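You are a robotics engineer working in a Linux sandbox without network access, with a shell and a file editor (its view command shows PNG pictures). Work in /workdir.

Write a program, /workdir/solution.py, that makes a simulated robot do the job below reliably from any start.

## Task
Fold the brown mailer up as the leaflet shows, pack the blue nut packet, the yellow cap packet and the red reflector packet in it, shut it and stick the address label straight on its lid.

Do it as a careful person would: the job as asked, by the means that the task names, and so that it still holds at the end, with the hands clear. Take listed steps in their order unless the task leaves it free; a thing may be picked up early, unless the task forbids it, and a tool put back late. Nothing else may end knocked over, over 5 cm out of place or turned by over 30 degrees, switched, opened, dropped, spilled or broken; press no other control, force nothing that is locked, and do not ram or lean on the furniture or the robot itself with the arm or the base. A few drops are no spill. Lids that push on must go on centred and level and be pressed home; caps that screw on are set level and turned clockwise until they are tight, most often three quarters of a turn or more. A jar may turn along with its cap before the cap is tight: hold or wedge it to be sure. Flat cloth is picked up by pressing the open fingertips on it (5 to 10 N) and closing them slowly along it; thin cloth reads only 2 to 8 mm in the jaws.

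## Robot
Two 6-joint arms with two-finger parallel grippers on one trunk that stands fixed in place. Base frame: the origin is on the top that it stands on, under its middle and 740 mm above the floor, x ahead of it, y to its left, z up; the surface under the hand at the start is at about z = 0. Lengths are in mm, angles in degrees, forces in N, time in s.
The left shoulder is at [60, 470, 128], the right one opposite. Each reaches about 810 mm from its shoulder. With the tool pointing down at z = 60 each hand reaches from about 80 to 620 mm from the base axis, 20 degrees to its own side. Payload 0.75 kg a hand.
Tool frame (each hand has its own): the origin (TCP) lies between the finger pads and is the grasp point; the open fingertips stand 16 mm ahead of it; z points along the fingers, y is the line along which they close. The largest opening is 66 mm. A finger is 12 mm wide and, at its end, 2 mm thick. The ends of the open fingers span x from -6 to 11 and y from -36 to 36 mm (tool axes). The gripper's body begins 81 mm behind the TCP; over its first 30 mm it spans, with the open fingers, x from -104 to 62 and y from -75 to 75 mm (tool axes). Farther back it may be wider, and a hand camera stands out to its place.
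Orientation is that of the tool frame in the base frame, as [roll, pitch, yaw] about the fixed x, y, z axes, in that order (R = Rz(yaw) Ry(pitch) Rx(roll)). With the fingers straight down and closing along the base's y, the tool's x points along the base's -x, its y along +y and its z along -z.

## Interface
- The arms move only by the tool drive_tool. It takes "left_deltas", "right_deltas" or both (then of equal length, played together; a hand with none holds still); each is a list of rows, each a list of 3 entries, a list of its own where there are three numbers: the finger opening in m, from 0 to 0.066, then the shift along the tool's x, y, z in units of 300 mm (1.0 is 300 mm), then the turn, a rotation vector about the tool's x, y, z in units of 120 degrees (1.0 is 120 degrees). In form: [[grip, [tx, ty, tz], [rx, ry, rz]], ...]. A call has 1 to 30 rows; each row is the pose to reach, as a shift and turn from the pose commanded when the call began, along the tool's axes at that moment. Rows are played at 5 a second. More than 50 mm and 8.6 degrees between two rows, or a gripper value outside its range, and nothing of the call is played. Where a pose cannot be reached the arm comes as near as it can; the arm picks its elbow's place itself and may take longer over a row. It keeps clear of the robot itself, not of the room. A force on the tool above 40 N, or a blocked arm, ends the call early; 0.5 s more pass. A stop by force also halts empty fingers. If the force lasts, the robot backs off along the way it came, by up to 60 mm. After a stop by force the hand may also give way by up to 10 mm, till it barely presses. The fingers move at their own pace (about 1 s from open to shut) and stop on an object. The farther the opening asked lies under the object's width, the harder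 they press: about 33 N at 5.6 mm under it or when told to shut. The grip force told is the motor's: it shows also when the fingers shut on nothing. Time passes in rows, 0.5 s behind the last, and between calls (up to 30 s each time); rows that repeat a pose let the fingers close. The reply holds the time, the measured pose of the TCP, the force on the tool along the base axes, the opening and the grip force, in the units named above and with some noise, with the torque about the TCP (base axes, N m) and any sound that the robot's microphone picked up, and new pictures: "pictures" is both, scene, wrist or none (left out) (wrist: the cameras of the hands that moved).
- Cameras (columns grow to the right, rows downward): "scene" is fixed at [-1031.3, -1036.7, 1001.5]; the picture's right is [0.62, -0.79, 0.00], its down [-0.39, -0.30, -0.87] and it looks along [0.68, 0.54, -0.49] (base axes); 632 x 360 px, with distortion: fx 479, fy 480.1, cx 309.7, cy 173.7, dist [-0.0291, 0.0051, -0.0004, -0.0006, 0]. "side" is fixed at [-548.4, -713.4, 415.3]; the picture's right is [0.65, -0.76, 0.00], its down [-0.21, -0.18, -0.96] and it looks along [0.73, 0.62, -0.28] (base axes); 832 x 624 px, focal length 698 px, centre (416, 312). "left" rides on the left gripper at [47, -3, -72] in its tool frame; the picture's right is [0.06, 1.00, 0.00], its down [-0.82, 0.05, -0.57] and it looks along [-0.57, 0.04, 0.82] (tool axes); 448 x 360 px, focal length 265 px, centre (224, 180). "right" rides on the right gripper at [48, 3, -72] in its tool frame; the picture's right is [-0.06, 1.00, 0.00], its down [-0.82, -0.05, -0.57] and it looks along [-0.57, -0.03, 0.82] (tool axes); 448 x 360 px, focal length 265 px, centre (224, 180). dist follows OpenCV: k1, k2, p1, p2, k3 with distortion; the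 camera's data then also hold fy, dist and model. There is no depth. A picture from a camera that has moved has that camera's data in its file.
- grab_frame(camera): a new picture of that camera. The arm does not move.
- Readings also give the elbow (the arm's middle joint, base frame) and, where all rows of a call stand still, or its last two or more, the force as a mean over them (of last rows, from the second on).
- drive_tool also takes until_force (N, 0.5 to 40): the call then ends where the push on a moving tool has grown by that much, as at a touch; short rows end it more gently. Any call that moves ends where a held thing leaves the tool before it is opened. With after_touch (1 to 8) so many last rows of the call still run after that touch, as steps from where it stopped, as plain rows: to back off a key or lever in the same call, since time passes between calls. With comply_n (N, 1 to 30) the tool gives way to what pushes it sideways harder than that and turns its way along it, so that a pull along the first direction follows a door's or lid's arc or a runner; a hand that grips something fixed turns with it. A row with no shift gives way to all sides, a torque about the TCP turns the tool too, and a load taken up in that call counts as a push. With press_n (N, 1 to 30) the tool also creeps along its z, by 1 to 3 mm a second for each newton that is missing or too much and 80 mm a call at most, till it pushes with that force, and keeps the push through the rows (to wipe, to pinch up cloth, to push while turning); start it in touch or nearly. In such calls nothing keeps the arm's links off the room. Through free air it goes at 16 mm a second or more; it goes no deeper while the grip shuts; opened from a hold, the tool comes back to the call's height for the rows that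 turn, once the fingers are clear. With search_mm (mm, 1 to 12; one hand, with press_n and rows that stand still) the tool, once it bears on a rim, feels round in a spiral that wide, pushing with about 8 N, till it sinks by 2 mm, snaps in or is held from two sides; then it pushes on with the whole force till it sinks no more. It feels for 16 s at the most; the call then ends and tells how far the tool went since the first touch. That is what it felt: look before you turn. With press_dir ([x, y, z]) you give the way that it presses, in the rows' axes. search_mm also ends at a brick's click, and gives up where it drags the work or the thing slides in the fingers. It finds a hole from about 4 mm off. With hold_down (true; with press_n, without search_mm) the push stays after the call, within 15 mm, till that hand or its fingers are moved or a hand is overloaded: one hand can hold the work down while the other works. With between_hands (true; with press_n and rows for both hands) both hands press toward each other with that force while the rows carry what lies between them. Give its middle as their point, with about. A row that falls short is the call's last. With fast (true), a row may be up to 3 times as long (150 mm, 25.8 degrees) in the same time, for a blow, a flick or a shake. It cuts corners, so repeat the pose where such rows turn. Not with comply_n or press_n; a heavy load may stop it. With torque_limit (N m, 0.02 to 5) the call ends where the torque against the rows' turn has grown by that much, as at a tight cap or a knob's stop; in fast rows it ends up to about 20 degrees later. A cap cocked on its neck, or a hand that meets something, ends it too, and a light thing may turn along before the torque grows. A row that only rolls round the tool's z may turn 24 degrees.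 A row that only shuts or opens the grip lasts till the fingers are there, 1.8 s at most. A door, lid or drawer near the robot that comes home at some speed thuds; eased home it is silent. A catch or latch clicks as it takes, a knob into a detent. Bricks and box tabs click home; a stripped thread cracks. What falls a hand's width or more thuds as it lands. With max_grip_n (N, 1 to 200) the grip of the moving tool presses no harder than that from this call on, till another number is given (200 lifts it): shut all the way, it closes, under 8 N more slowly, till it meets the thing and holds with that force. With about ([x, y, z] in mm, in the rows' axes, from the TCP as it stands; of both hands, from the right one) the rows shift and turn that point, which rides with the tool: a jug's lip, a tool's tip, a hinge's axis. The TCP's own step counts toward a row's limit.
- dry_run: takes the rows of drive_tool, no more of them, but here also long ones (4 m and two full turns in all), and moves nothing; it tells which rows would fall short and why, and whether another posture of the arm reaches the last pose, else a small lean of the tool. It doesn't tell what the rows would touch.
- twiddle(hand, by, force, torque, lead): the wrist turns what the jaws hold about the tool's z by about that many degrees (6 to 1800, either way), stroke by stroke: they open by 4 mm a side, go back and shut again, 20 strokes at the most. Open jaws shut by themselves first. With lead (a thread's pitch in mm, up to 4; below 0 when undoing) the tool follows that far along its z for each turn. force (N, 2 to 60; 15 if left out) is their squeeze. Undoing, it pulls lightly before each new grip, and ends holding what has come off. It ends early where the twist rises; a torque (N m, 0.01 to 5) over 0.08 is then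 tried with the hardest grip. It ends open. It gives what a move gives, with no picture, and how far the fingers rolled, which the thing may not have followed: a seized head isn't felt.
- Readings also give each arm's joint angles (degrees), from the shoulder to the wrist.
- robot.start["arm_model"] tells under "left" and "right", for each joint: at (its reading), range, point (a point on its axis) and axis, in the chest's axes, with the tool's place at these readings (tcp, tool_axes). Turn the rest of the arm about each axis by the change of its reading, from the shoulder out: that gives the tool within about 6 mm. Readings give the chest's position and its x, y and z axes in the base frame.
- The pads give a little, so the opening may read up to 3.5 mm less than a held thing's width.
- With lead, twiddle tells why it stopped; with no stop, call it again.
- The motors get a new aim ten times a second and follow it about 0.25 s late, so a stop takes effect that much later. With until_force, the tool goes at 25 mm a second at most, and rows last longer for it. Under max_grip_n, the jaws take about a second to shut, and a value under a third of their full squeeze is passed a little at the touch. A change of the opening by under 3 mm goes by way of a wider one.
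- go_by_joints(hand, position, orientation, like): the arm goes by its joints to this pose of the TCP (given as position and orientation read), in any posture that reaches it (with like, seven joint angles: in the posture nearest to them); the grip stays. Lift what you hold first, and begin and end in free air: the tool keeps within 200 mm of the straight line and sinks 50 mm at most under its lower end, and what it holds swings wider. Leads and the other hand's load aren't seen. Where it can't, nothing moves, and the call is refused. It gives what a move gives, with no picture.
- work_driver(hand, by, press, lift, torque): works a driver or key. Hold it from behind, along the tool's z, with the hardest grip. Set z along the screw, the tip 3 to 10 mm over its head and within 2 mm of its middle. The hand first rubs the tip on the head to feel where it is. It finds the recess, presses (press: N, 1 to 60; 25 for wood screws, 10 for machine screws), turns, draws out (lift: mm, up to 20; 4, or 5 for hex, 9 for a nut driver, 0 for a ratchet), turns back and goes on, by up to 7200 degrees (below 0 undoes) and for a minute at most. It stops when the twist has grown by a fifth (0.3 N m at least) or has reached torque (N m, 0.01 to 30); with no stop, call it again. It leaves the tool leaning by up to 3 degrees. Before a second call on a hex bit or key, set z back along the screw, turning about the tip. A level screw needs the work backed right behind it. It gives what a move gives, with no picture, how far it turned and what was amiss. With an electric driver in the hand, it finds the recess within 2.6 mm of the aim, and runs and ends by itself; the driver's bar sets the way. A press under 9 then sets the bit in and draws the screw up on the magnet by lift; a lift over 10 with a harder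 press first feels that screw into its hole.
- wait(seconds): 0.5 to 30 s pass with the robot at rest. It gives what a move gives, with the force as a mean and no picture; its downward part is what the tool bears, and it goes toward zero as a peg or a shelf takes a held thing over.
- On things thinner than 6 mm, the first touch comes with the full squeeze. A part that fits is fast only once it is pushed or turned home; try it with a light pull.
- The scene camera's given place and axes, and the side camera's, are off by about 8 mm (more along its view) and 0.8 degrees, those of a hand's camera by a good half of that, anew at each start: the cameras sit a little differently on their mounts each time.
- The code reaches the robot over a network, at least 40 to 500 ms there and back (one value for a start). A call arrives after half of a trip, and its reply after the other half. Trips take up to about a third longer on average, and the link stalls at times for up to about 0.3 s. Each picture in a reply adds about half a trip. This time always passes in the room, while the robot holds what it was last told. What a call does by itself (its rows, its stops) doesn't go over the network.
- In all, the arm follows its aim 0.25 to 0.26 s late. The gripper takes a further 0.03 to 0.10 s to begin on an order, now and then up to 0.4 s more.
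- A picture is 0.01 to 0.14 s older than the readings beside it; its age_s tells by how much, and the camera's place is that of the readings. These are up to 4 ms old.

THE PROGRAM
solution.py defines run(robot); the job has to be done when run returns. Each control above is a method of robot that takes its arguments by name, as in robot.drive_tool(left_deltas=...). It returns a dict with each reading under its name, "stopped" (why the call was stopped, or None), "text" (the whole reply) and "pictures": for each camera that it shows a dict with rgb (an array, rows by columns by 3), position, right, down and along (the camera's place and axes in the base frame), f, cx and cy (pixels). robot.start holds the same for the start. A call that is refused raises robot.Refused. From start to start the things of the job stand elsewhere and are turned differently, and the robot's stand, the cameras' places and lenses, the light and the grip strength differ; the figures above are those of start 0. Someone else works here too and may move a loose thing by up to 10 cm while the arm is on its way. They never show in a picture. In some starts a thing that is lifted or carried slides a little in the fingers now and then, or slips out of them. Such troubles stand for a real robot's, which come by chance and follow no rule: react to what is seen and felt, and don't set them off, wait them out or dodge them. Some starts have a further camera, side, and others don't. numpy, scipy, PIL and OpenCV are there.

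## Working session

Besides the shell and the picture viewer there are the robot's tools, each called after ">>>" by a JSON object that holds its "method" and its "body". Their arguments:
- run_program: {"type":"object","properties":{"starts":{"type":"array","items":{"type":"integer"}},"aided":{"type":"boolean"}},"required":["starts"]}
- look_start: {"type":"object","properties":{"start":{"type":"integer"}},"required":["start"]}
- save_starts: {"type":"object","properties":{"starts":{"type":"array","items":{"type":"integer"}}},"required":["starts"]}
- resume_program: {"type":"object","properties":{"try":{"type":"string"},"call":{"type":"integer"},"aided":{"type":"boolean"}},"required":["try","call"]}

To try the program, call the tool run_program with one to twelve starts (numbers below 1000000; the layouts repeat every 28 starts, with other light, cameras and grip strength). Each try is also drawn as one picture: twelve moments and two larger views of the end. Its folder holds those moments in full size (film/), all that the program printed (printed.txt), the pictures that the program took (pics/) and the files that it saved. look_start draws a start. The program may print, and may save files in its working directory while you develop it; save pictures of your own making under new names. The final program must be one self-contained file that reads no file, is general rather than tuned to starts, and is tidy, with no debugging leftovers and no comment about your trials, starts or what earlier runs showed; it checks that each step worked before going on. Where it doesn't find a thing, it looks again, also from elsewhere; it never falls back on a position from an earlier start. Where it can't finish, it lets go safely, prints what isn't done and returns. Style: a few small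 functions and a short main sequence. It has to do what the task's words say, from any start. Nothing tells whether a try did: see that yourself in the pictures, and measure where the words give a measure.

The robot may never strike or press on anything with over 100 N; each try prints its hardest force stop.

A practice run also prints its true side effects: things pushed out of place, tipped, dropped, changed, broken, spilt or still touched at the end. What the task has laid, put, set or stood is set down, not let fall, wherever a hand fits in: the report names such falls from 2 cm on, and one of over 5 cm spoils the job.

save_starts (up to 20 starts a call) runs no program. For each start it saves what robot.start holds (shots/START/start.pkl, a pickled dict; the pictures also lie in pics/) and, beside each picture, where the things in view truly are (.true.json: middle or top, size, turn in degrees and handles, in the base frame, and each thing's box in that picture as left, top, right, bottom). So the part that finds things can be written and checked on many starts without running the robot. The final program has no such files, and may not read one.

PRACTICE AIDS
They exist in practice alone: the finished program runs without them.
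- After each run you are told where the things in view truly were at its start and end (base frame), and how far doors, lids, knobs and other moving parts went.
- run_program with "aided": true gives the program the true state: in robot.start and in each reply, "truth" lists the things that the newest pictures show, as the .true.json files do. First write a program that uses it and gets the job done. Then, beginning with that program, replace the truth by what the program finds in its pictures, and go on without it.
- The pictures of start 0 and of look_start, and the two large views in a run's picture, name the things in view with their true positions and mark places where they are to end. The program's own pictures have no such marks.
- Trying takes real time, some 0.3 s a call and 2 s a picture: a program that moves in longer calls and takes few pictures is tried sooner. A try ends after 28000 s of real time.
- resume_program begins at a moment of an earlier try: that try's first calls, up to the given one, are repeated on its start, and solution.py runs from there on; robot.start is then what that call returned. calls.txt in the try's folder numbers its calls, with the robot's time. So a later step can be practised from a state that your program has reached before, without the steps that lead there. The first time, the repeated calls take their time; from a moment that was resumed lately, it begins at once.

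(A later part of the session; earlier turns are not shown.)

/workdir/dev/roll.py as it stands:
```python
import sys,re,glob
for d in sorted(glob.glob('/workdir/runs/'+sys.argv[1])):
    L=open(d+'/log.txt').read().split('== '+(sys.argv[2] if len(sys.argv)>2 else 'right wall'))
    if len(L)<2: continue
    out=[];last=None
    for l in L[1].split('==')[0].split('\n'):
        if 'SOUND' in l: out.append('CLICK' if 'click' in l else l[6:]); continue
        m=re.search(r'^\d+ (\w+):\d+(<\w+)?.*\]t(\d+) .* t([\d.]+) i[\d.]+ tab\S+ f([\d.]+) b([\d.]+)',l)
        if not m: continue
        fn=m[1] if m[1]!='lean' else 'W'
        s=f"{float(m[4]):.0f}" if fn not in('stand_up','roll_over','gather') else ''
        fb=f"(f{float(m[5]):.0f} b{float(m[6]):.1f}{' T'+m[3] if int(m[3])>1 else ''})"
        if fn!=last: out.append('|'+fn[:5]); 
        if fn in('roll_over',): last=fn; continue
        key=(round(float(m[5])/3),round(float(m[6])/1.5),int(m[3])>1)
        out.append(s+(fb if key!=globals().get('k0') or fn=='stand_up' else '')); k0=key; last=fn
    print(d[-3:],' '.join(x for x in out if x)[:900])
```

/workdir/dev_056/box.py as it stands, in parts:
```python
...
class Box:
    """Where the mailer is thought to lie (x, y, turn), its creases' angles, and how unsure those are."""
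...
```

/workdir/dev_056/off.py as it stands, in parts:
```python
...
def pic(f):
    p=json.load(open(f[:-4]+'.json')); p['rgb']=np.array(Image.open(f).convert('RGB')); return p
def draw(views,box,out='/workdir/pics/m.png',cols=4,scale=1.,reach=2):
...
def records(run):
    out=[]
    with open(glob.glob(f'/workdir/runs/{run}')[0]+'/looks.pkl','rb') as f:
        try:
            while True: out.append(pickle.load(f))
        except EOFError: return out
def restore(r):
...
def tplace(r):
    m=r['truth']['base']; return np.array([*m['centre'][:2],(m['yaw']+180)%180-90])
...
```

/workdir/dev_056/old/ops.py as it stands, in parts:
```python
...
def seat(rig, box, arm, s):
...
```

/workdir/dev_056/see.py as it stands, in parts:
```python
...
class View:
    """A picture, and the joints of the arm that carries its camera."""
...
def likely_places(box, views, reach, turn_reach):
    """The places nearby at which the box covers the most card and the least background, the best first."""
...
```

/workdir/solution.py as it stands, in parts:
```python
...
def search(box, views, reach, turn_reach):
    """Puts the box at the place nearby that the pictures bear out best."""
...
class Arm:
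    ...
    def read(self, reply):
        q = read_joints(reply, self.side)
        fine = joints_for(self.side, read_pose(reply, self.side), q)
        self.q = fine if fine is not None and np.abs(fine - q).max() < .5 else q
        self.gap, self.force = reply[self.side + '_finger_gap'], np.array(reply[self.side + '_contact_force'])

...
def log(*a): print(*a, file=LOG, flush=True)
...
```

```bash
cd /workdir; cat > /tmp/a.py <<'P'
import re,glob,pickle
exec(open('/workdir/dev/off.py').read())
for d in sorted(glob.glob('/workdir/runs/05[56]_*')):
    try: L=open(d+'/log.txt').read()
    except: continue
    if '== right wall' not in L: continue
    pre,post=L.split('== right wall'); post=post.split('==')[0].split('\n')
    b=float(re.findall(r' back=(\d+)(?!\d*\()',pre)[-1]); out=[f'rest {b:.0f}']; n0=int(post[0])
    m=pickle.load(open(d+'/marks.pkl','rb'))['right wall']; out.append(f"est0 {m[2]['angles']['back']:.0f}")
    for l in post[1:16]:
        if 'LOOK' in l:
            x=re.search(r' back=(\S+)',l); out.append('look '+(x[1] if x else 'ok')); continue
        x=re.search(r' back=(\d+)',l) or re.search(r' b([\d.]+)',l)
        if x: b=float(x[1])
        g=re.search(r'L\[(\S+) \S+ (\S+)\] e\[(\S+) \S+ \S+\] F\[(\S+) \S+ (\S+)\] g=(\S+)',l)
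        if g and re.search('pinch:9\d\d<grab_back|raise_side:11(89|91)|stand_up',l): out.append(f"{l.split()[1][:5]} b{b:.0f} x{g[1]} e{g[3]} F{g[4]},{g[5]} g{g[6]}")
        elif 'raise_side:1191' in l: out.append(f'b{b:.0f}')
    print(d[-9:],'|'.join(out[:3]+out[4:9]))
P
python3 /tmp/a.py; grep -n -A22 "^def stand_up" runs/055_start87/solution.py | head -60; awk '/== front wall/,/== back wall/' runs/056_start122/log.txt | tail -14 | cut -c1-190
```

```text
_start101 rest 63|est0 64|look ok|stand b92 x58 e-1 F-4,13 g2.1|stand b92 x58 e-2 F-6,11 g2.1
_start103 rest 62|est0 62|look ok|stand b92 x54 e-2 F-6,14 g2.4|stand b92 x54 e-2 F-7,15 g2.4
_start105 rest 62|est0 63|look ok|stand b92 x57 e-2 F-4,11 g2.2|stand b92 x57 e-3 F-5,10 g2.2
_start107 rest 61|est0 62|look ok|stand b92 x57 e-1 F-6,15 g2.5|stand b92 x57 e-2 F-6,15 g2.5
5_start85 rest 62|est0 63|look ok|stand b92 x53 e-1 F-4,12 g2.4|stand b92 x53 e-2 F-6,15 g2.4
5_start87 rest 62|est0 63|look ok|stand b92 x54 e-2 F-7,16 g2.4|stand b92 x53 e-3 F-6,15 g2.4
5_start91 rest 64|est0 65|look ok|stand b91 x58 e-1 F-5,13 g2.5|stand b91 x58 e-1 F-5,13 g2.3
5_start93 rest 62|est0 63|look ok|stand b92 x58 e-2 F-6,19 g2.4|stand b92 x58 e-3 F-6,18 g2.4
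5_start95 rest 65|est0 66|look ok|stand b92 x57 e-1 F-5,10 g2.1|stand b92 x57 e-1 F-6,10 g2.1
5_start97 rest 63|est0 65|look ok|stand b92 x67 e-1 F-4,9 g1.9|stand b91 x65 e-2 F-6,13 g1.9
5_start99 rest 62|est0 64|look ok|stand b92 x50 e-1 F-5,15 g2.3|stand b92 x50 e-2 F-6,15 g2.0
_start112 rest 61|est0 62|look ok|pinch b64 x79 e-2 F-1,8 g2.9|raise b74 x76 e1 F1,12 g2.2|b69|stand b92 x56 e3 F5,7 g2.9|stand b92 x56 e-2 F-8,18 g3.1
_start113 rest 62|est0 63|look ok|pinch b65 x73 e-3 F0,7 g2.2|raise b72 x73 e-1 F1,13 g2.1|b67|stand b92 x52 e2 F4,8 g2.5|stand b92 x53 e-4 F-7,16 g2.5
_start115 rest 62|est0 64|look ok|pinch b67 x74 e-2 F-1,7 g1.9|raise b73 x71 e0 F1,9 g1.9|b69|stand b92 x53 e3 F3,6 g2.2|stand b92 x53 e-2 F-6,14 g2.4
_start116 rest 62|est0 64|look ok|pinch b66 x80 e-2 F0,8 g2.2|raise b73 x78 e0 F2,15 g2.0|b68|stand b92 x57 e2 F4,11 g2.2|stand b92 x57 e-3 F-8,19 g2.2
_start117 rest 64|est0 65|look ok|pinch b66 x78 e-3 F-2,6 g2.0|raise b74 x76 e-1 F0,10 g2.0|b69|stand b92 x57 e1 F5,6 g2.2|stand b92 x58 e-3 F-6,14 g2.2
_start118 rest 63|est0 64|look ok|pinch b66 x75 e-3 F-1,8 g2.4|raise b73 x74 e1 F2,11 g2.1|b68|stand b92 x53 e3 F4,7 g2.4|stand b92 x54 e-3 F-6,16 g2.4
_start119 rest 62|est0 63|look ok|pinch b65 x78 e0 F-2,8 g2.2|raise b74 x77 e2 F1,14 g1.9|b69|stand b92 x57 e4 F5,8 g2.5|stand b92 x56 e-3 F-9,20 g2.5
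_start120 rest 62|est0 63|look ok|pinch b64 x79 e-2 F-1,8 g2.6|raise b75 x76 e1 F2,11 g2.1|b69|stand b92 x55 e3 F4,8 g2.6|stand b92 x55 e-2 F-8,19 g2.8
_start121 rest 62|est0 63|look ok|pinch b65 x79 e-2 F-2,9 g2.2|raise b73 x76 e0 F1,13 g2.0|b68|stand b92 x59 e3 F5,7 g2.4|stand b92 x58 e-3 F-8,18 g2.5
_start122 rest 61|est0 62|look ok|pinch b64 x75 e-2 F-1,6 g2.7|raise b73 x72 e0 F1,11 g2.3|b68|stand b92 x53 e3 F5,8 g3.0|stand b92 x52 e-3 F-7,16 g3.0
_start123 rest 62|est0 64|look ok|pinch b66 x77 e-3 F-1,8 g2.3|raise b74 x75 e0 F0,10 g1.9|b70|stand b92 x56 e3 F5,6 g2.3|stand b92 x56 e-2 F-7,15 g2.7
1245:def stand_up(rig, box, wall, held, slack=0):
1246-    """The left hand turns the front or back wall that it holds upright, to its stop or slack degrees short of it."""
1247-    arm, (_, crease, axis, _) = rig.left, PANELS[wall]
1248-
1249-    def turned(degrees):
1250-        return box.pose @ turn(axis, degrees, (*crease, CARD / 2))
1251-
1252-    def lag(T):
1253-        return box.way(box.way(1, 0, 0) @ (arm.pose - T)[:3, 3], 0, 0)
1254-    rig.go(arm, (turned(92 + slack / 2 - box.angles[wall]) @ held, -7 * UP), degrees=3)
1255-    if slack:
1256-        eased = shift(*lag(arm.goal)) @ turned(-slack) @ inv(box.pose) @ arm.goal
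1257-        rig.go(arm, eased)
1258-        rig.go(arm, shift(*-lag(eased)) @ eased)
1259-    box.expect(5, **{wall: 84})
1260-
1261-
1262-def side_wall(rig, box, arm, held, meanwhile=lambda: None):
1263-    """Rolls a side wall up and in."""
1264-    fresh = box.angles[arm.side + '_outer'] < 25
1265-    if fresh:
1266-        raise_side(rig, box, arm, held)
1267-    meanwhile()
132 LOOK prise:1000<front_wall lr ok 429/1.00 0.1s err=[0.4 0.6 1.0] front=24(29)
133 travel:835<pinch<front_wall t=275 box=[95 209 1]t0 L[-121 43 45] e[0 -1 -0] F[0 -1 1] g=43.7 
134 pinch:908<front_wall t=277 box=[95 209 1]t0 L[-93 44 25] e[0 0 -2] F[-2 -2 -2] g=43.7 
135 pinch:909<front_wall t=279 box=[97 208 1]t1 L[-94 45 26] e[0 0 -2] F[-2 0 0] g=2.7 front=33
136 front_wall:1054 t=284 box=[100 199 -1]t0 L[-35 46 35] e[2 0 0] F[0 3 3] g=2.7 front=126
137 front_wall:1057 t=286 box=[99 199 -1]t0 L[-25 46 27] e[1 0 3] F[0 3 24] g=3.0 front=143 Lfrontear=-9 Rfrontear=-9
138 front_wall:1060 t=287 box=[99 199 -1]t0 L[-24 45 24] e[3 0 1] F[-1 2 28] g=2.7 front=146 Lfrontear=-18 Rfrontear=-18
139 front_wall:1062 t=290 box=[94 201 0]t1 L[-61 45 45] e[0 1 -0] F[0 2 -1] g=2.7 front=85 Lfrontear=-7 Rfrontear=-7
140 front_wall:1063 t=292 box=[56 207 0]t1 L[-62 44 45] e[1 1 -0] F[1 2 -0] g=2.7 
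141 release:860<front_wall t=294 box=[55 206 0]t0 L[-66 43 84] e[-1 -1 -1] F[0 0 -2] g=25.5 front=79
142 travel:835<watch<inspect t=298 box=[55 206 0]t0 L[140 144 267] e[-1 2 0] F[0 0 -2] g=25.5 
143 watch:877<inspect t=300 box=[55 206 0]t0 L[141 143 269] e[0 2 2] F[0 1 -2] g=65.4 
144 LOOK inspect:885 lr ok 486/0.92 486/0.92 0.6s err=[0.7 0.4 0.5] Rfrontear=-14(-7)
== back wall 144/tmp/a.py:16: SyntaxWarning: invalid escape sequence '\d'
  if g and re.search('pinch:9\d\d<grab_back|raise_side:11(89|91)|stand_up',l): out.append(f"{l.split()[1][:5]} b{b:.0f} x{g[1]} e{g[3]} F{g[4]},{g[5]} g{g[6]}")
```

```bash
cd /workdir; grep -n "stand_up(rig, box, 'back'\|^EXTRA\|SLACK" runs/055_start87/solution.py; python3 dev/roll.py '055_*' | cut -c1-260; for s in 122 115 123; do echo $s; awk '/== front wall/,/== back wall/' runs/056_start$s/log.txt | grep -E "LOOK (prise|drag)|lever:98[0-9]|STOP|front_wall:10[56]" | sed -E 's/ t=[0-9]+//; s/<prise.*front_wall//; s/ (lr ok).*err/ err/' | cut -c1-130 | head -42; done
```

```text
1280:    side_wall(rig, box, arm, held, lambda: stand_up(rig, box, 'back', held, 3.5))
1601:EXTRA = None
101 |stand (f84 b92.4) (f84 b91.9) (f84 b91.9) |roll_ |close 76 85 91 93 94 |W 78 67 70 70 70 70 70 70 70 70
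103 |stand (f83 b92.5) (f83 b92.4) (f83 b92.4) |roll_ |close 65(f83 b91.4) 65 65 64 64 |W 60 55 57 60 61 62 63(f82 b91.5) 64 66 66
105 |stand (f83 b92.4) (f83 b92.4) (f83 b92.3) |roll_ |close 65(f83 b91.3) 71 79 86 85 |W 72 66 68 69 69 70 70 70 70 70
107 |stand (f84 b91.3) (f84 b89.7) (f84 b89.1) |trave 73 |gathe |close 72 72 72 72 72 |W 61 57 58 61 65 67 70 73 77 77
t85 |stand (f81 b92.4) (f81 b92.0) (f81 b91.9) |roll_ |close 65 76 88 92 92 |W 76 66 69 70 70 70 70 70 70 70
t87 |stand (f85 b92.4) (f85 b91.8) (f85 b91.7) |roll_ |close 74 89 92 98 98 |W 97 79 78 69 67 69 69 69 69 69(f86 b91.4) 70 70 70 |stand (f86 b91.3) (f86 b91.2) (f86 b90.8 T2) |trave 70(f86 b88.9) |gathe |close 56 56 62 77 71 |W 63 56 69 70 70 70 69 CLICK 81(f8
t91 
t93 |stand (f85 b92.4) (f85 b92.2) (f85 b92.1) |roll_ |close 74 88 92 93 94 |W 80 67 70 70 70 70 70 70 70 70
t95 |stand (f87 b92.4) (f87 b91.7) (f87 b91.6) |roll_ |close 78 92 97 98 98 |W 97 96 96 82 68 70 69 69 69 70 70 70 70
t97 |stand (f83 b92.4) (f83 b91.5) (f83 b91.4) |roll_ |close 70 79 88 90 92 |W 77 66 70 70 70 70 70 70 70 70 |stand (f91 b68.2) (f83 b91.1) (f83 b88.1) (f83 b87.8) |trave 48(f83 b87.6) |gathe |close 48 48 58 66 69 |W 61 56 58 72 76 77 78 80 CLICK 81 81
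t99 |stand (f83 b92.4) (f83 b92.2) (f83 b92.2) |roll_ |close 70 77 86 90 89 |W 73 66 68 69 70 70 70 70 70 70 |stand (f84 b91.3) (f84 b90.5) (f83 b89.3) |trave 48(f83 b89.1) |gathe |close 48 48 58 66 70 |W 60 56 56 61 65 69 72 75 CLICK 80 80
122
44 LOOK drag:1036<front_wall err=[0.4 0.6 0.5] 
55 LOOK drag:1036<front_wall err=[-0.2 0.2 0.9] 
66 LOOK drag:1036<front_wall err=[0.2 0.3 1.0] 
76 lever:980 box=[84 216 -3]t0 L[-85 45 7] e[-1 1 -1] F[-3 -5 15] g=62.3 front=14
78 lever:980 box=[84 216 -3]t0 L[-83 46 13] e[0 2 -1] F[-2 3 28] g=61.9 front=26
80 lever:980 box=[84 216 -3]t0 L[-79 46 19] e[0 2 -1] F[-4 3 20] g=60.4 front=40
81 lever:980 box=[83 216 -3]t0 L[-73 46 17] e[4 1 -5] F[-1 1 6] g=47.1 front=16
82 lever:985 box=[80 217 -3]t0 L[-78 46 10] e[2 2 -3] F[1 -2 0] g=45.2 
83 lever:988 box=[85 217 -3]t0 L[-86 42 60] e[0 -2 -1] F[-1 0 -2] g=66.1 
84 LOOK prise:1000<front_wall err=[-0.8 0.3 0.5] 
STOP 88 stopped in row 16 (left hand): the held thing left the tool; the commanded pose is now the measured one
88 front_wall:1054 box=[146 199 -1]t0 L[-101 49 42] e[0 0 0] F[0 -1 -1] g=0.0 back=0 front=16
104 LOOK drag:1036<front_wall err=[0.4 -0.5 1.3] 
115 LOOK drag:1036<front_wall err=[0.5 0.3 1.3] 
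125 lever:980 box=[92 209 1]t0 L[-84 45 7] e[2 1 -1] F[0 -4 13] g=57.8 front=30
127 lever:980 box=[92 209 1]t0 L[-82 45 12] e[2 1 -2] F[-2 -5 22] g=56.6 front=43
128 lever:980 box=[92 209 1]t0 L[-78 45 18] e[2 1 -2] F[-2 2 22] g=55.5 front=57
129 lever:980 box=[92 209 1]t0 L[-78 45 19] e[1 1 -2] F[-5 0 19] g=54.0 front=59
130 lever:985 box=[93 209 1]t0 L[-85 45 11] e[0 1 -1] F[-1 1 4] g=50.9 front=39
131 lever:988 box=[95 209 1]t0 L[-89 44 60] e[0 0 -1] F[0 -1 -2] g=65.7 front=29
132 LOOK prise:1000<front_wall err=[0.4 0.6 1.0] front=24(29)
136 front_wall:1054 box=[100 199 -1]t0 L[-35 46 35] e[2 0 0] F[0 3 3] g=2.7 front=126
137 front_wall:1057 box=[99 199 -1]t0 L[-25 46 27] e[1 0 3] F[0 3 24] g=3.0 front=143 Lfrontear=-9 Rfrontear=-9
138 front_wall:1060 box=[99 199 -1]t0 L[-24 45 24] e[3 0 1] F[-1 2 28] g=2.7 front=146 Lfrontear=-18 Rfrontear=-18
139 front_wall:1062 box=[94 201 0]t1 L[-61 45 45] e[0 1 -0] F[0 2 -1] g=2.7 front=85 Lfrontear=-7 Rfrontear=-7
140 front_wall:1063 box=[56 207 0]t1 L[-62 44 45] e[1 1 -0] F[1 2 -0] g=2.7 
115
45 LOOK drag:1036<front_wall err=[0.1 1.4 -0.3] 
56 LOOK drag:1036<front_wall err=[0.5 0.8 0.3] 
62 lever:980 box=[90 203 5]t0 L[-84 45 8] e[-1 0 1] F[-2 -3 12] g=61.7 front=14
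64 lever:980 box=[90 203 5]t0 L[-82 45 15] e[-1 0 0] F[-1 -1 27] g=61.0 front=26
66 lever:980 box=[93 203 5]t0 L[-78 47 17] e[2 2 -3] F[0 0 3] g=47.3 front=13
67 lever:985 box=[92 204 5]t0 L[-81 46 10] e[3 2 -2] F[2 2 6] g=45.6 
68 lever:988 box=[95 203 5]t0 L[-88 46 58] e[0 0 -2] F[1 0 -2] g=65.8 
69 LOOK prise:1000<front_wall err=[0.1 0.8 -0.4] 
75 lever:980 box=[92 202 4]t0 L[-85 46 8] e[-4 0 -0] F[-4 -4 11] g=54.5 front=26
76 lever:985 box=[93 203 4]t0 L[-85 46 6] e[-3 1 0] F[-1 6 16] g=54.2 front=21
77 lever:988 box=[96 203 4]t0 L[-87 46 51] e[1 2 -2] F[0 -1 -3] g=66.0 front=14
78 LOOK prise:1000<front_wall err=[-0.2 -0.2 0.1] 
86 lever:980 box=[95 202 4]t0 L[-85 46 8] e[-3 0 -0] F[-3 -2 10] g=54.5 front=26
87 lever:985 box=[95 202 4]t0 L[-85 46 6] e[-2 0 0] F[-2 4 11] g=54.2 front=21
88 lever:988 box=[98 202 4]t0 L[-89 47 51] e[-1 1 -2] F[0 -1 -2] g=66.0 front=15
89 LOOK prise:1000<front_wall err=[-0.7 0.3 -0.4] 
97 lever:980 box=[97 202 4]t0 L[-84 46 8] e[-1 -1 0] F[-3 -4 8] g=54.0 front=28
98 lever:985 box=[97 203 3]t0 L[-85 44 6] e[-1 0 0] F[-1 6 16] g=53.0 front=23
99 lever:988 box=[98 203 3]t0 L[-86 43 52] e[1 -1 -1] F[0 0 -1] g=66.0 front=15
100 LOOK prise:1000<front_wall err=[0.0 -0.4 0.3] 
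110 lever:980 box=[97 203 4]t0 L[-85 45 9] e[-3 -1 1] F[-4 -4 11] g=52.3 front=26
111 lever:985 box=[98 203 4]t0 L[-86 46 6] e[-3 0 1] F[-2 5 8] g=51.1 front=22
112 lever:988 box=[106 203 4]t0 L[-94 46 52] e[-1 -1 -1] F[0 0 -2] g=66.0 front=12
113 LOOK prise:1000<front_wall err=[-0.7 0.9 -0.4] 
119 lever:980 box=[106 203 4]t0 L[-83 46 8] e[1 0 0] F[-1 -4 10] g=57.8 front=25
121 lever:980 box=[106 204 3]t0 L[-84 44 13] e[-1 0 -1] F[-2 -3 20] g=54.7 front=36
122 lever:985 box=[106 204 3]t0 L[-86 44 8] e[-1 0 -0] F[0 0 6] g=54.7 front=26
123 lever:988 box=[108 204 3]t0 L[-89 43 54] e[-1 -1 -2] F[0 0 -2] g=65.8 front=15
124 LOOK prise:1000<front_wall err=[0.2 0.3 0.2] 
128 front_wall:1054 box=[98 198 0]t0 L[-29 46 37] e[5 -1 2] F[2 2 8] g=2.4 front=129
129 front_wall:1057 box=[98 198 0]t0 L[-22 46 29] e[3 -1 5] F[0 4 30] g=2.9 front=144 Lfrontear=-12 Rfrontear=-12
130 front_wall:1060 box=[98 198 0]t0 L[-20 46 26] e[5 -1 2] F[2 3 28] g=2.4 front=148 Lfrontear=-24 Rfrontear=-24
131 front_wall:1060 box=[98 198 0]t0 L[-19 46 24] e[5 -1 1] F[2 1 30] g=2.4 front=150 Lfrontear=-32 Rfrontear=-32
132 front_wall:1062 box=[95 199 0]t0 L[-61 45 46] e[1 0 1] F[1 4 9] g=2.4 front=85 Lfrontear=-14 Rfrontear=-14
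133 front_wall:1063 box=[58 206 0]t0 L[-63 45 46] e[2 1 1] F[3 2 4] g=2.4 
123
46 LOOK drag:1036<front_wall err=[4.5 3.9 0.8] 
61 LOOK drag:1036<front_wall err=[4.9 3.3 1.1] 
75 LOOK drag:1036<front_wall err=[3.9 4.0 0.6] 
82 lever:980 box=[79 213 -3]t0 L[-80 49 9] e[0 0 1] F[-2 -2 16] g=60.4 front=14
84 lever:980 box=[79 214 -3]t0 L[-78 48 15] e[0 0 1] F[-2 4 20] g=60.0 front=26
85 lever:980 box=[79 214 -3]t0 L[-75 48 21] e[-1 0 0] F[-4 2 17] g=58.5 front=39
87 lever:980 box=[79 214 -3]t0 L[-74 48 21] e[-1 0 -0] F[-6 3 23] g=58.1 front=42
88 lever:985 box=[80 214 -3]t0 L[-81 49 13] e[-2 0 0] F[0 -2 11] g=56.2 front=22
89 lever:988 box=[81 214 -3]t0 L[-84 48 61] e[-2 0 0] F[1 0 -1] g=66.1 front=18
90 LOOK prise:1000<front_wall err=[4.6 3.2 0.2] 
94 front_wall:1054 box=[93 197 0]t0 L[-26 48 37] e[3 0 2] F[0 3 4] g=2.7 front=128
95 front_wall:1057 box=[93 196 0]t0 L[-19 48 29] e[1 -1 5] F[-2 2 25] g=3.0 front=144 Lfrontear=-11 Rfrontear=-11
96 front_wall:1060 box=[93 196 0]t0 L[-17 48 26] e[2 -1 3] F[0 1 27] g=2.7 front=147 Lfrontear=-21 Rfrontear=-21
97 front_wall:1060 box=[93 196 0]t0 L[-16 48 24] e[4 -1 1] F[-1 0 31] g=2.7 front=150 Lfrontear=-28 Rfrontear=-28
98 front_wall:1062 box=[89 199 0]t0 L[-56 47 47] e[1 1 1] F[1 1 -1] g=2.7 front=86 Lfrontear=-12 Rfrontear=-12
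99 front_wall:1063 box=[52 204 0]t0 L[-57 46 47] e[2 0 1] F[1 1 1] g=2.7 
```

```bash
cd /workdir; for s in 055_start103 055_start85 056_start121; do echo $s; awk '/== right wall/,0' runs/$s/log.txt | grep -E "raise_side:11(8[0-9]|9.)|roll_over|close_roll" | sed -E 's/<side_wall<right_wall t=[0-9]+//; s/ L\[[^R]*R\[/ R[/' | cut -c1-190 | tail -10; done; for s in 112 113 115 116 117 118 119 120 121 122 123; do echo $s $(awk '/== back wall/,/== right ears/' runs/056_start$s/log.txt | grep -E "lever:980" | sed -E 's/.* g=([0-9.]+).*tuck=([0-9]+).*/\1:\2/; s/.* g=([0-9.]+) *$/\1/'); done; for s in 112 113 115 116 117 118 119 120 121 122 123; do echo $s $(awk '/== front wall/,/== back wall/' runs/056_start$s/log.txt | grep -E "lever:980|lever:988|front_wall:10(57|60)" | sed -E 's/.*lever:988.*/|/; s/.*front_wall:10.*F\[.* (.*)\] g=.*front=([0-9]+).*/F\1:\2/; s/.* g=([0-9.]+).*front=([0-9]+).*/\1:\2/; s/.* g=([0-9.]+) *$/\1/' | cut -c1-12); done
```

```text
055_start103
200 roll_over:1186 box=[210 168 0]t0 R[-14 -36 113] e[1 2 2] F[-2 -6 1] g=66.0 o83.9 t39.4 i15.8 tab(55.16,105.12) f82.9 b91.5 Rwing=-3
201 roll_over:1187 box=[211 168 0]t0 R[-16 -61 93] e[0 2 3] F[1 4 1] g=0.0 o90.4 t40.1 i13.9 tab(44.37,100.58) f82.9 b91.4 Rbackear=90 Rfrontear=90
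202 roll_over:1188 box=[211 168 0]t0 R[-17 -93 80] e[0 2 1] F[1 5 1] g=66.0 o90.4 t43.2 i12.7 tab(42.97,98.70) f82.9 b91.4 
203 roll_over:1189 box=[211 168 0]t0 R[-16 -80 65] e[0 1 2] F[-1 1 2] g=52.7 o90.4 t53.7 i15.5 tab(35.83,85.38) f82.9 b91.4 
204 close_roll:1207 box=[211 168 0]t0 R[-16 -78 56] e[0 1 4] F[-2 -7 3] g=52.4 o90.4 t64.7 i21.9 tab(31.49,66.46) f82.9 b91.4 
205 close_roll:1207 box=[211 168 0]t0 R[-15 -80 51] e[1 1 7] F[-2 -8 6] g=44.5 o90.4 t64.9 i37.2 tab(32.83,50.29) f82.9 b91.4 
206 close_roll:1207 box=[211 168 0]t0 R[-15 -84 45] e[1 1 7] F[-2 -9 6] g=36.0 o90.4 t64.8 i57.0 tab(40.65,31.28) f82.9 b91.4 
207 close_roll:1207 box=[211 168 0]t0 R[-15 -92 42] e[0 0 0] F[0 1 2] g=22.8 o90.4 t64.2 i86.5 tab(62.49,10.76) f82.9 b91.4 
208 close_roll:1208 box=[212 170 0]t0 R[-15 -98 39] e[2 -2 5] F[-3 -12 9] g=8.8 o90.4 t63.9 i115.8 tab(91.66,3.30) f82.9 b91.5 
055_start85
209 roll_over:1186 box=[214 165 0]t0 R[-14 -35 111] e[1 0 1] F[-1 -6 0] g=66.0 o85.0 t40.8 i12.2 tab(54.56,105.92) f81.2 b91.2 lid=2 Rfrontear=90 Rwing=-2
210 roll_over:1187 box=[214 165 0]t0 R[-13 -59 91] e[1 1 2] F[1 4 1] g=0.0 o90.3 t42.1 i10.2 tab(45.43,101.95) f81.2 b91.2 Rbackear=90
211 roll_over:1188 box=[214 165 0]t0 R[-13 -91 80] e[1 1 1] F[1 5 1] g=66.0 o90.4 t44.7 i9.3 tab(43.97,100.21) f81.2 b91.2 
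212 roll_over:1189 box=[214 165 0]t0 R[-13 -78 65] e[1 1 2] F[2 3 1] g=51.8 o90.2 t55.7 i12.4 tab(36.41,86.48) f81.2 b91.2 
213 close_roll:1207 box=[215 165 0]t0 R[-14 -76 55] e[1 0 3] F[-2 -5 2] g=51.6 o90.4 t65.1 i23.5 tab(31.40,64.33) f81.2 b91.2 
214 close_roll:1207 box=[215 165 0]t0 R[-15 -77 49] e[1 2 4] F[0 -3 3] g=44.4 o89.9 t75.9 i28.0 tab(33.24,47.81) f81.2 b91.3 
215 close_roll:1207 box=[215 165 0]t0 R[-15 -80 43] e[1 2 4] F[-1 -4 1] g=36.5 o89.9 t88.3 i33.3 tab(40.16,29.31) f81.2 b91.3 
216 close_roll:1207 box=[215 165 0]t0 R[-15 -88 38] e[0 0 0] F[2 5 2] g=23.0 o90.3 t92.4 i59.2 tab(62.69,7.17) f81.2 b91.3 
217 close_roll:1208 box=[215 165 0]t0 R[-15 -91 37] e[0 1 3] F[-1 -2 3] g=16.8 o89.9 t91.5 i70.1 tab(72.33,3.34) f81.2 b91.3 
056_start121
264 raise_side:1191<side_wall<left_wall t=565 box=[239 65 8]t1 L[-11 68 123] e[1 -1 0] F[-2 3 -0] g=66.0 Louter=86 Ltop=6
265 roll_over:1206<side_wall<left_wall t=568 box=[239 65 8]t1 L[-11 30 113] e[1 -2 2] F[0 2 3] g=66.0 o86.5 t46.4 i11.3 tab(48.30,100.45) f91.0 b83.5 
266 roll_over:1207<side_wall<left_wall t=571 box=[239 65 8]t0 L[-12 55 90] e[0 -2 1] F[1 -2 2] g=0.0 o90.2 t46.9 i10.3 tab(42.25,97.44) f91.0 b83.5 Lfrontear=90
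267 roll_over:1208<side_wall<left_wall t=574 box=[239 65 8]t0 L[-13 85 79] e[-1 -3 0] F[1 -2 1] g=66.0 o89.6 t50.0 i9.9 tab(41.53,95.34) f91.0 b83.5 
268 roll_over:1209<side_wall<left_wall t=576 box=[239 65 8]t0 L[-12 75 63] e[0 0 0] F[0 2 6] g=52.6 o90.4 t61.7 i9.8 tab(34.54,82.31) f91.0 b83.5 
269 close_roll:1227<side_wall<left_wall t=577 box=[239 65 8]t0 L[-11 73 53] e[1 0 1] F[-2 7 3] g=52.3 o90.4 t80.8 i9.8 tab(30.88,60.47) f91.0 b83.5 
270 close_roll:1227<side_wall<left_wall t=579 box=[239 64 8]t0 L[-11 76 47] e[1 0 2] F[-3 7 6] g=44.5 o90.4 t88.3 i17.7 tab(33.24,43.68) f91.0 b83.5 
271 close_roll:1227<side_wall<left_wall t=581 box=[239 64 8]t0 L[-11 80 41] e[0 0 0] F[0 1 2] g=34.6 o90.4 t90.6 i37.2 tab(43.66,23.22) f91.0 b83.5 
272 close_roll:1227<side_wall<left_wall t=583 box=[240 62 8]t0 L[-11 88 36] e[0 0 0] F[1 -1 1] g=23.2 o88.7 t91.3 i62.6 tab(64.98,7.13) f91.0 b83.5 
273 close_roll:1228<side_wall<left_wall t=584 box=[240 62 8]t0 L[-11 90 36] e[2 -2 1] F[0 1 1] g=17.6 o89.7 t90.7 i71.4 tab(72.84,3.36) f91.0 b83.5 
112 54.0:13 53.5:26 52.6:39 50.8:48
113 54.3:13 53.7:26 52.5:39 51.0:48
115 53.8:14 53.0:25 38.9:12 49.2:26 48.7:37 48.2:50 48.0:60
116 53.2:13 52.6:25 51.2:38 49.8:48
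117 54.3:14 53.7:26 52.8:39 51.5:49
118 54.0:13 53.4:26 52.5:39 51.3:48
119 55.6:14 54.8:26 52.6:40 51.0:48
120 54.3:14 53.7:26 52.8:40 51.9:50
121 54.1:13 53.6:26 52.6:39 51.2:48
122 53.6:13 52.8:26 52.4:38 51.3:48
123 53.2:13 52.8:25 51.7:38 50.2:47
112 61.9:14 61.2:26 60.1:40 58.7:42 | F27:143 F33:147 F29:149
113 61.8:14 61.0:26 59.5:40 59.4:43 | F26:144 F30:147 F30:149
115 61.7:14 61.0:26 47.3:13 | 54.5:26 | 54.5:26 | 54.0:28 | 52.3:26 | 57.8:25 54.7:36 | F30:144 F28:148 F30:150
116 61.2:13 60.5:26 59.2:40 58.9:43 | F28:144 F26:148 F29:150
117 60.7:13 60.1:26 59.2:39 59.0:42 | F25:143 F26:147 F28:150
118 63.0:14 62.1:27 60.6:41 59.4:43 | F27:144 F29:147 F29:150
119 61.6:13 61.0:26 59.8:39 59.4:42 | F23:144 F26:147 F27:149
120 61.5:14 60.8:26 60.0:40 59.1:43 | F26:144 F30:147 F31:149
121 61.0:14 60.2:26 59.4:40 58.9:42 | F29:144 F29:147 F30:150
122 62.3:14 61.9:26 60.4:40 47.1:16 | 57.8:30 56.6:43 55.5:57 54.0:59 | F24:143 F28:146
123 60.4:14 60.0:26 58.5:39 58.1:42 | F25:144 F27:147 F31:150
```

```bash
cd /workdir; cat > /tmp/a.py <<'P'
exec(open('/workdir/dev/off.py').read())
v=View(pic('runs/056_start114/pics/001_scene.png')); box=Box(); box.place[:]=110,150,0
print(likely_places(box,[v],180,80)); print(search(box,[v],180,80),box.place)
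draw([v],box,scale=2)
for d in sorted(glob.glob('runs/05[456]_*')):
    try: r=records(d[5:])[0]
    except Exception as e: continue
    if r['kind']!='survey' or len(r['views'])<11: continue
    arms,views,box=restore(r)
    for a in arms.values(): a.offsets[:]=a.seat[:]=a.stand[:]=0
    sc=View(pic(d+'/pics/001_scene.png')); out=[]
    for vs in ([sc],[sc,views[5],views[10]],[views[5],views[10]],views[:11]):
        box=Box(); box.place[:]=110,150,0; t=time.time(); sh=search(box,vs,180,80); out.append(f"{sh:.2f} {np.round(box.place-tplace(r)).astype(int)} {time.time()-t:.0f}s")
    print(d[-9:],*out,sep=' | ',flush=True)
P
timeout 550 python3 /tmp/a.py
```

```text
[array([131.18, 255.88,   0.  ]), array([194.71, 266.47, -80.  ]), array([194.71, 255.88,  80.  ]), array([162.94, 266.47,  58.18])]
0.9805352798053528 [133.82 252.17   0.8 ]
4_start58 | 1.00 [-7 -9  0] 1s | 0.85 [ -4 -10   0] 3s | 0.58 [ 1 -8 -1] 2s | 0.50 [ 1 -1  1] 10s
4_start60 | 1.00 [19 18  0] 1s | 0.66 [17 17  0] 3s | 0.43 [-16 -27   2] 2s | 0.23 [2 7 2] 10s
4_start62 | 1.00 [ 19 -16   0] 1s | 0.75 [ 19 -13   0] 3s | 0.58 [22 15 -2] 2s | 0.29 [11 -4  3] 11s
4_start65 | 0.99 [-8 -2 -1] 1s | 0.44 [0 3 2] 3s | 0.58 [-3 25  3] 2s | 0.35 [ 0 13  0] 9s
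4_start66 | 0.95 [-27  -2  -1] 1s | 0.35 [  0 -17  -2] 2s | 0.59 [  0 -18  -2] 2s | 0.36 [  8 -17   0] 9s
4_start70 | 0.46 [ 17 -72  97] 1s | 0.42 [1 4 3] 2s | 0.18 [52 17  9] 2s | 0.33 [-7 -3  1] 10s
4_start72 | 0.91 [5 2 1] 1s | 0.72 [4 0 0] 2s | 0.35 [ 7 27  5] 3s | 0.38 [4 1 0] 11s
4_start78 | 0.97 [-11  23   1] 1s | 0.66 [-10  25   0] 3s | 0.37 [-24   5  -2] 2s | 0.33 [-17  17  -3] 14s
_start101 | 0.99 [-3 -5  0] 1s | 0.71 [-3 -5  0] 3s | 0.57 [-9  2  3] 2s | 0.44 [ 1 10  0] 13s
_start103 | 1.00 [10 11  0] 1s | 0.78 [10 12 -1] 3s | 0.52 [ 8 16 -2] 2s | 0.29 [ 4 14 -2] 13s
_start105 | 1.00 [ 9 16  1] 1s | 0.70 [ 8 15  1] 3s | 0.41 [7 8 1] 2s | 0.43 [ 5 -6  2] 11s
_start107 | 0.93 [-11  12   0] 1s | 0.64 [-11  11   0] 3s | 0.32 [ -7 -41   2] 2s | 0.18 [-14  14  -5] 10s
5_start85 | 1.00 [ 9 22  0] 1s | 0.65 [ 8 22  0] 4s | 0.42 [ -3 -19   1] 3s | 0.32 [-4  6  3] 13s
5_start87 | 1.00 [ 1 -1  0] 1s | 0.75 [1 0 0] 4s | 0.52 [  6 -10  -2] 3s | 0.41 [ 7  2 -1] 12s
5_start91 | 0.87 [-11 -12   0] 1s | 0.70 [-11 -12  -1] 3s | 0.56 [ -2 -17  -2] 2s | 0.40 [ -4 -12   0] 12s
5_start93 | 0.97 [ 7 -8  0] 1s | 0.47 [-4 16  3] 4s | 0.47 [-5 16  4] 2s | 0.27 [-2 11  0] 12s
5_start95 | 0.94 [-3 19  1] 1s | 0.58 [-2 19  1] 4s | 0.53 [-20 -16   1] 3s | 0.21 [-12 -20   0] 13s
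5_start97 | 1.00 [-1 -3 -1] 1s | 0.54 [-2 -3 -1] 3s | 0.22 [ -2  69 -10] 2s | 0.17 [ 12  29 -10] 11s
5_start99 | 1.00 [-7 13  0] 1s | 0.67 [-7 13  0] 4s | 0.37 [ 13 -20   4] 3s | 0.45 [-1 -1 -2] 11s
_start112 | 0.99 [12  5  1] 1s | 0.67 [ 2 11  0] 3s | 0.65 [ 1 11  0] 2s | 0.62 [ 2  7 -1] 12s
_start113 | 1.00 [  9 -10  -1] 1s | 0.70 [  8 -11   0] 3s | 0.61 [1 3 3] 2s | 0.45 [0 4 3] 13s
_start115 | 1.00 [ -2 -13   0] 1s | 0.68 [ -1 -13   0] 3s | 0.69 [26  0 -2] 2s | 0.53 [ 3  0 -2] 15s
_start116 | 0.99 [17  3  0] 1s | 0.59 [17  2  0] 3s | 0.42 [-12 -31   3] 2s | 0.32 [-6  7  4] 14s
_start117 | 0.86 [-15   3   1] 1s | 0.58 [-14   3   1] 3s | 0.38 [ -5 -46   3] 2s | 0.32 [-9 -9 -2] 11s
_start118 | 1.00 [ 2 19  0] 1s | 0.82 [ 4 18  0] 3s | 0.70 [ 6 17  0] 2s | 0.31 [12 -3  1] 14s
_start119 | 0.99 [ 2 11  0] 1s | 0.49 [ -8 -13   0] 3s | 0.55 [ -9 -16  -3] 2s | 0.35 [  3 -14   2] 10s
_start120 | 0.89 [-10 -22  -1] 1s | 0.60 [ -7 -22  -1] 2s | 0.68 [-8 17 -4] 2s | 0.52 [-6 15 -4] 12s
_start121 | 0.97 [-3 -9 -1] 1s | 0.53 [-8  5  0] 3s | 0.57 [-8 19  3] 2s | 0.34 [ 4 11  2] 9s
_start122 | 0.97 [-22 -44  -1] 1s | 0.64 [-21 -43  -1] 4s | 0.51 [ 4 -9  1] 2s | 0.36 [10 -8  0] 9s
_start123 | 0.96 [ 9 11  0] 1s | 0.60 [ 9 11  0] 4s | 0.46 [-22  -1   0] 3s | 0.15 [ 12 -28   3] 12s
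```

View /workdir/pics/m.png

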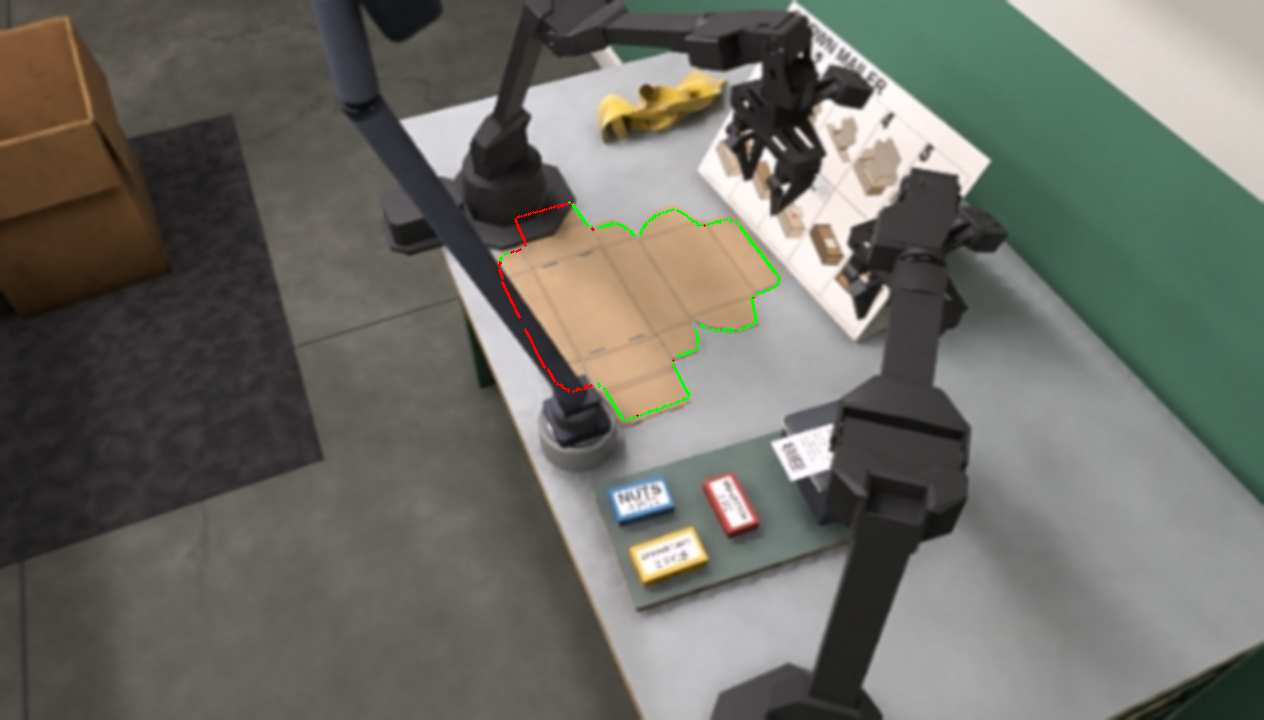

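```bash
cd /workdir; sed -n 60,123p dev/geo.py; cat dev/dry.py
```

```text
def blend(A, B, share):
    T = A @ twist(np.r_[0, 0, 0, untwist(inv(A) @ B)[3:] * share])
    T[:3, 3] = A[:3, 3] + (B[:3, 3] - A[:3, 3]) * share
    return T


# ---------------------------------------------------------------- the arms

SHOULDER = {'left': (60, 470, 127.9), 'right': (60, -470, 127.9)}
UPPER_ARM, ELBOW_OFFSET, FOREARM, HAND = 300., 59.55, 300., 199.75
JOINT_LOW = np.array([-175, -104, 2, -175, -105, -175])
JOINT_HIGH = np.array([175, 70, 178, 175, 126, 175])


def links(side, q):
    """The frames of the six joints and, last, of the tool."""
    steps = (shift(*SHOULDER[side]) @ turn('z', q[0]), turn('y', q[1]),
             shift(ELBOW_OFFSET, 0, UPPER_ARM) @ turn('y', q[2]), turn('z', q[3]),
             shift(0, 0, FOREARM) @ turn('y', q[4]), turn('z', q[5]), shift(0, 0, HAND))
    frames = [steps[0]]
    for step in steps[1:]:
        frames.append(frames[-1] @ step)
    return frames


def forward(side, q):
    return links(side, q)[-1]


def joints_for(side, T, near=None):
    """The joint angles that put the tool at T, or None where it is out of reach."""
    w = T[:3, 3] - HAND * T[:3, 2] - SHOULDER[side]
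    upper, dist = np.hypot(UPPER_ARM, ELBOW_OFFSET), np.linalg.norm(w)
    cos = (dist ** 2 - upper ** 2 - FOREARM ** 2) / (2 * upper * FOREARM)
    if abs(cos) >= 1:
        return None
    bend, slant = np.arccos(cos), np.arctan2(ELBOW_OFFSET, UPPER_ARM)
    lean = np.arctan2(np.hypot(w[0], w[1]), w[2]) - np.arctan2(FOREARM * np.sin(bend), upper + FOREARM * cos)
    q = np.degrees([np.arctan2(w[1], w[0]), lean - slant, bend + slant])
    M = (turn('z', q[0]) @ turn('y', q[1] + q[2]))[:3, :3].T @ T[:3, :3]
    a, b, c = np.degrees([np.arctan2(M[1, 2], M[0, 2]), np.arccos(np.clip(M[2, 2], -1, 1)),
                          np.arctan2(M[2, 1], -M[2, 0])])
    options = [np.r_[q, a, b, c], np.r_[q, a % 360 - 180, -b, c % 360 - 180]]
    q = options[0] if near is None else min(options, key=lambda o: np.abs(o - near).sum())
    return q if np.all(q > JOINT_LOW) and np.all(q < JOINT_HIGH) else None


def read_joints(reply, side):
    q = np.delete(reply[side + '_joint angles'], 2)
    return q * (-1, 1, 1, -1, 1, -1) if side == 'left' else q


def read_pose(reply, side):
    T = shift(*reply[side + '_position'])
    T[:3, :3] = Rotation.from_euler('xyz', reply[side + '_orientation'], degrees=True).as_matrix()
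    return T


def camera_pose(picture):
    T = shift(*picture['position'])
    T[:3, :3] = Rotation.from_matrix(np.array([picture['right'], picture['down'], picture['along']]).T).as_matrix()
    return T
"""dry.py LAYOUTS [function filters]: runs the steps without physics; reports reach and collisions per call."""
import sys,pickle,inspect,json,glob,os
sys.path.insert(0,'/workdir/dev'); os.makedirs('/tmp/dry',exist_ok=True); os.chdir('/tmp/dry')
import numpy as np, chk, types
S=types.ModuleType('S'); src=open('/workdir/solution.py').read(); src=src[:src.index('# ======== dev')]; exec(compile(src,'solution.py','exec'),S.__dict__)
FILT=[a for a in sys.argv[2:]]; seen={}
class Fake(S.Rig):
    def play(s,tracks,**o):
        s.capped=o.get('max_grip_n',8 if s.capped else 200)<100
        fr=[f for f in inspect.stack(0) if f.filename=='solution.py' and f.function not in('go','move','run','grip','<lambda>')]
        on=not FILT or any(f.function in FILT for f in fr)
        worst={}; qs={a.side:[] for a in tracks}
        for i in range(max(map(len,tracks.values()))):
            for a,t in tracks.items():
                aim=t[min(i,len(t)-1)]; q=S.joints_for(a.side,aim.pose,a.q)
                if q is None: worst[a.side+' UNREACH']=0
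                else:
                    if np.abs(q-a.q).max()>25: worst[a.side+' JUMP']=-int(np.abs(q-a.q).max())
                    a.q=q; qs[a.side].append(q)
                a.aim=aim; a.gap=43 if any(f.function=="pack" for f in fr) and aim.grip<5 else max(aim.grip,3)+(17 if s.capped and aim.grip<60 else 0); a.force=-aim.push
            if on and (i%2==0 or i==len(t)-1):
                out,_=chk.check({a.side:(a.goal,a.gap) for a in s.arms},near={a.side:a.q for a in s.arms},lim=8)
                if s.panels:
                    bp=chk.box_parts(s.box.pose,s.box.angles)
                    for a in tracks: out.update(chk.near_pairs(chk.hand_parts(a.goal,a.gap)[0],bp,5,a.side[0].upper()+':'))
                for k,v in out.items(): worst[k]=min(v,worst.get(k,99))
        s.rows+=i+3.5; s.calls+=1
        if any(f.function=='work_in' for f in fr): s.clicks+=1
        for side,q in qs.items():
            if q:
                q=np.array(q)
                for k,v in (('q5lo',np.abs(q[:,4]).min()-18),('q46',165-np.abs(q[:,[3,5]]).max()),('q5hi',120-q[:,4].max()),('q3lo',q[:,2].min()-34),('q3hi',170-q[:,2].max()),('own',min(np.hypot(*(S.links(side,k)[4][:2,3]-S.SHOULDER[side][:2])) for k in q)-200)):
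                    if v<0: worst[side[0]+k]=int(v)
        if on:
            key='<'.join(f'{f.function}:{f.lineno}' for f in fr[:3])
            for k,v in worst.items():
                d=seen.setdefault(key,{}); d[k]=min(d.get(k,(99,)),(v,s.n))
    carry=None; capped=False; panels=False; rows=0; calls=0
    def move(s,paths,grip=None,push=None,mm=30,degrees=6,free=False,**o):
        s.panels=any(f.function in("travel","pack") for f in inspect.stack(0)[:4]); return super().move(paths,grip,push,mm,degrees,False,**o)
    def views(s,*a): s.pics+=len(a); return [None]*len(a)
    def scene(s): pass
    pics=0
def look(rig,box,*a): rig.pics+=len(a or rig.arms); return True
S.look=look; S.calibrate=lambda *a:0; S.support=lambda *a:(99,1)
for n in (range(28) if sys.argv[1]=='all' else map(int,sys.argv[1].split(','))):
    class Rb: start=pickle.load(open(f'/workdir/shots/{n}/start.pkl','rb'))
    T={t['name']:t for f in glob.glob(f'/workdir/shots/{n}/pics/*.true.json') for t in json.load(open(f))['things']}; m=T['brown mailer']
    chk.place_world(T)
    def search(box,*a): box.place[:]=*m['centre'][:2],(m['yaw']+180)%180-90; return 1
    S.search=search; S.TRUTH=T; S.__dict__['print']=print
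    if os.path.exists('/workdir/dev/dryx.py'): exec(open('/workdir/dev/dryx.py').read())
    rig=Fake(Rb); rig.n=n; rig.box=box=S.Box()
    try:
        S.survey(rig,box)
        for name,do,done in S.plan(rig,box):
            if name==os.environ.get('UNTIL'): break
            do(); S.inspect(rig,box)
    except S.Trouble as t: print(n,'TROUBLE',t,[f'{f.function}:{f.lineno}' for f in inspect.trace(0)][-4:])
for k,d in seen.items(): print(k,' '.join(f'{a}={v}'+(f'@{n}' if sys.argv[1]!='0' else '') for a,(v,n) in d.items()))
print('calls',rig.calls,'sim s',round(rig.rows*.2),'pics',rig.pics)
```

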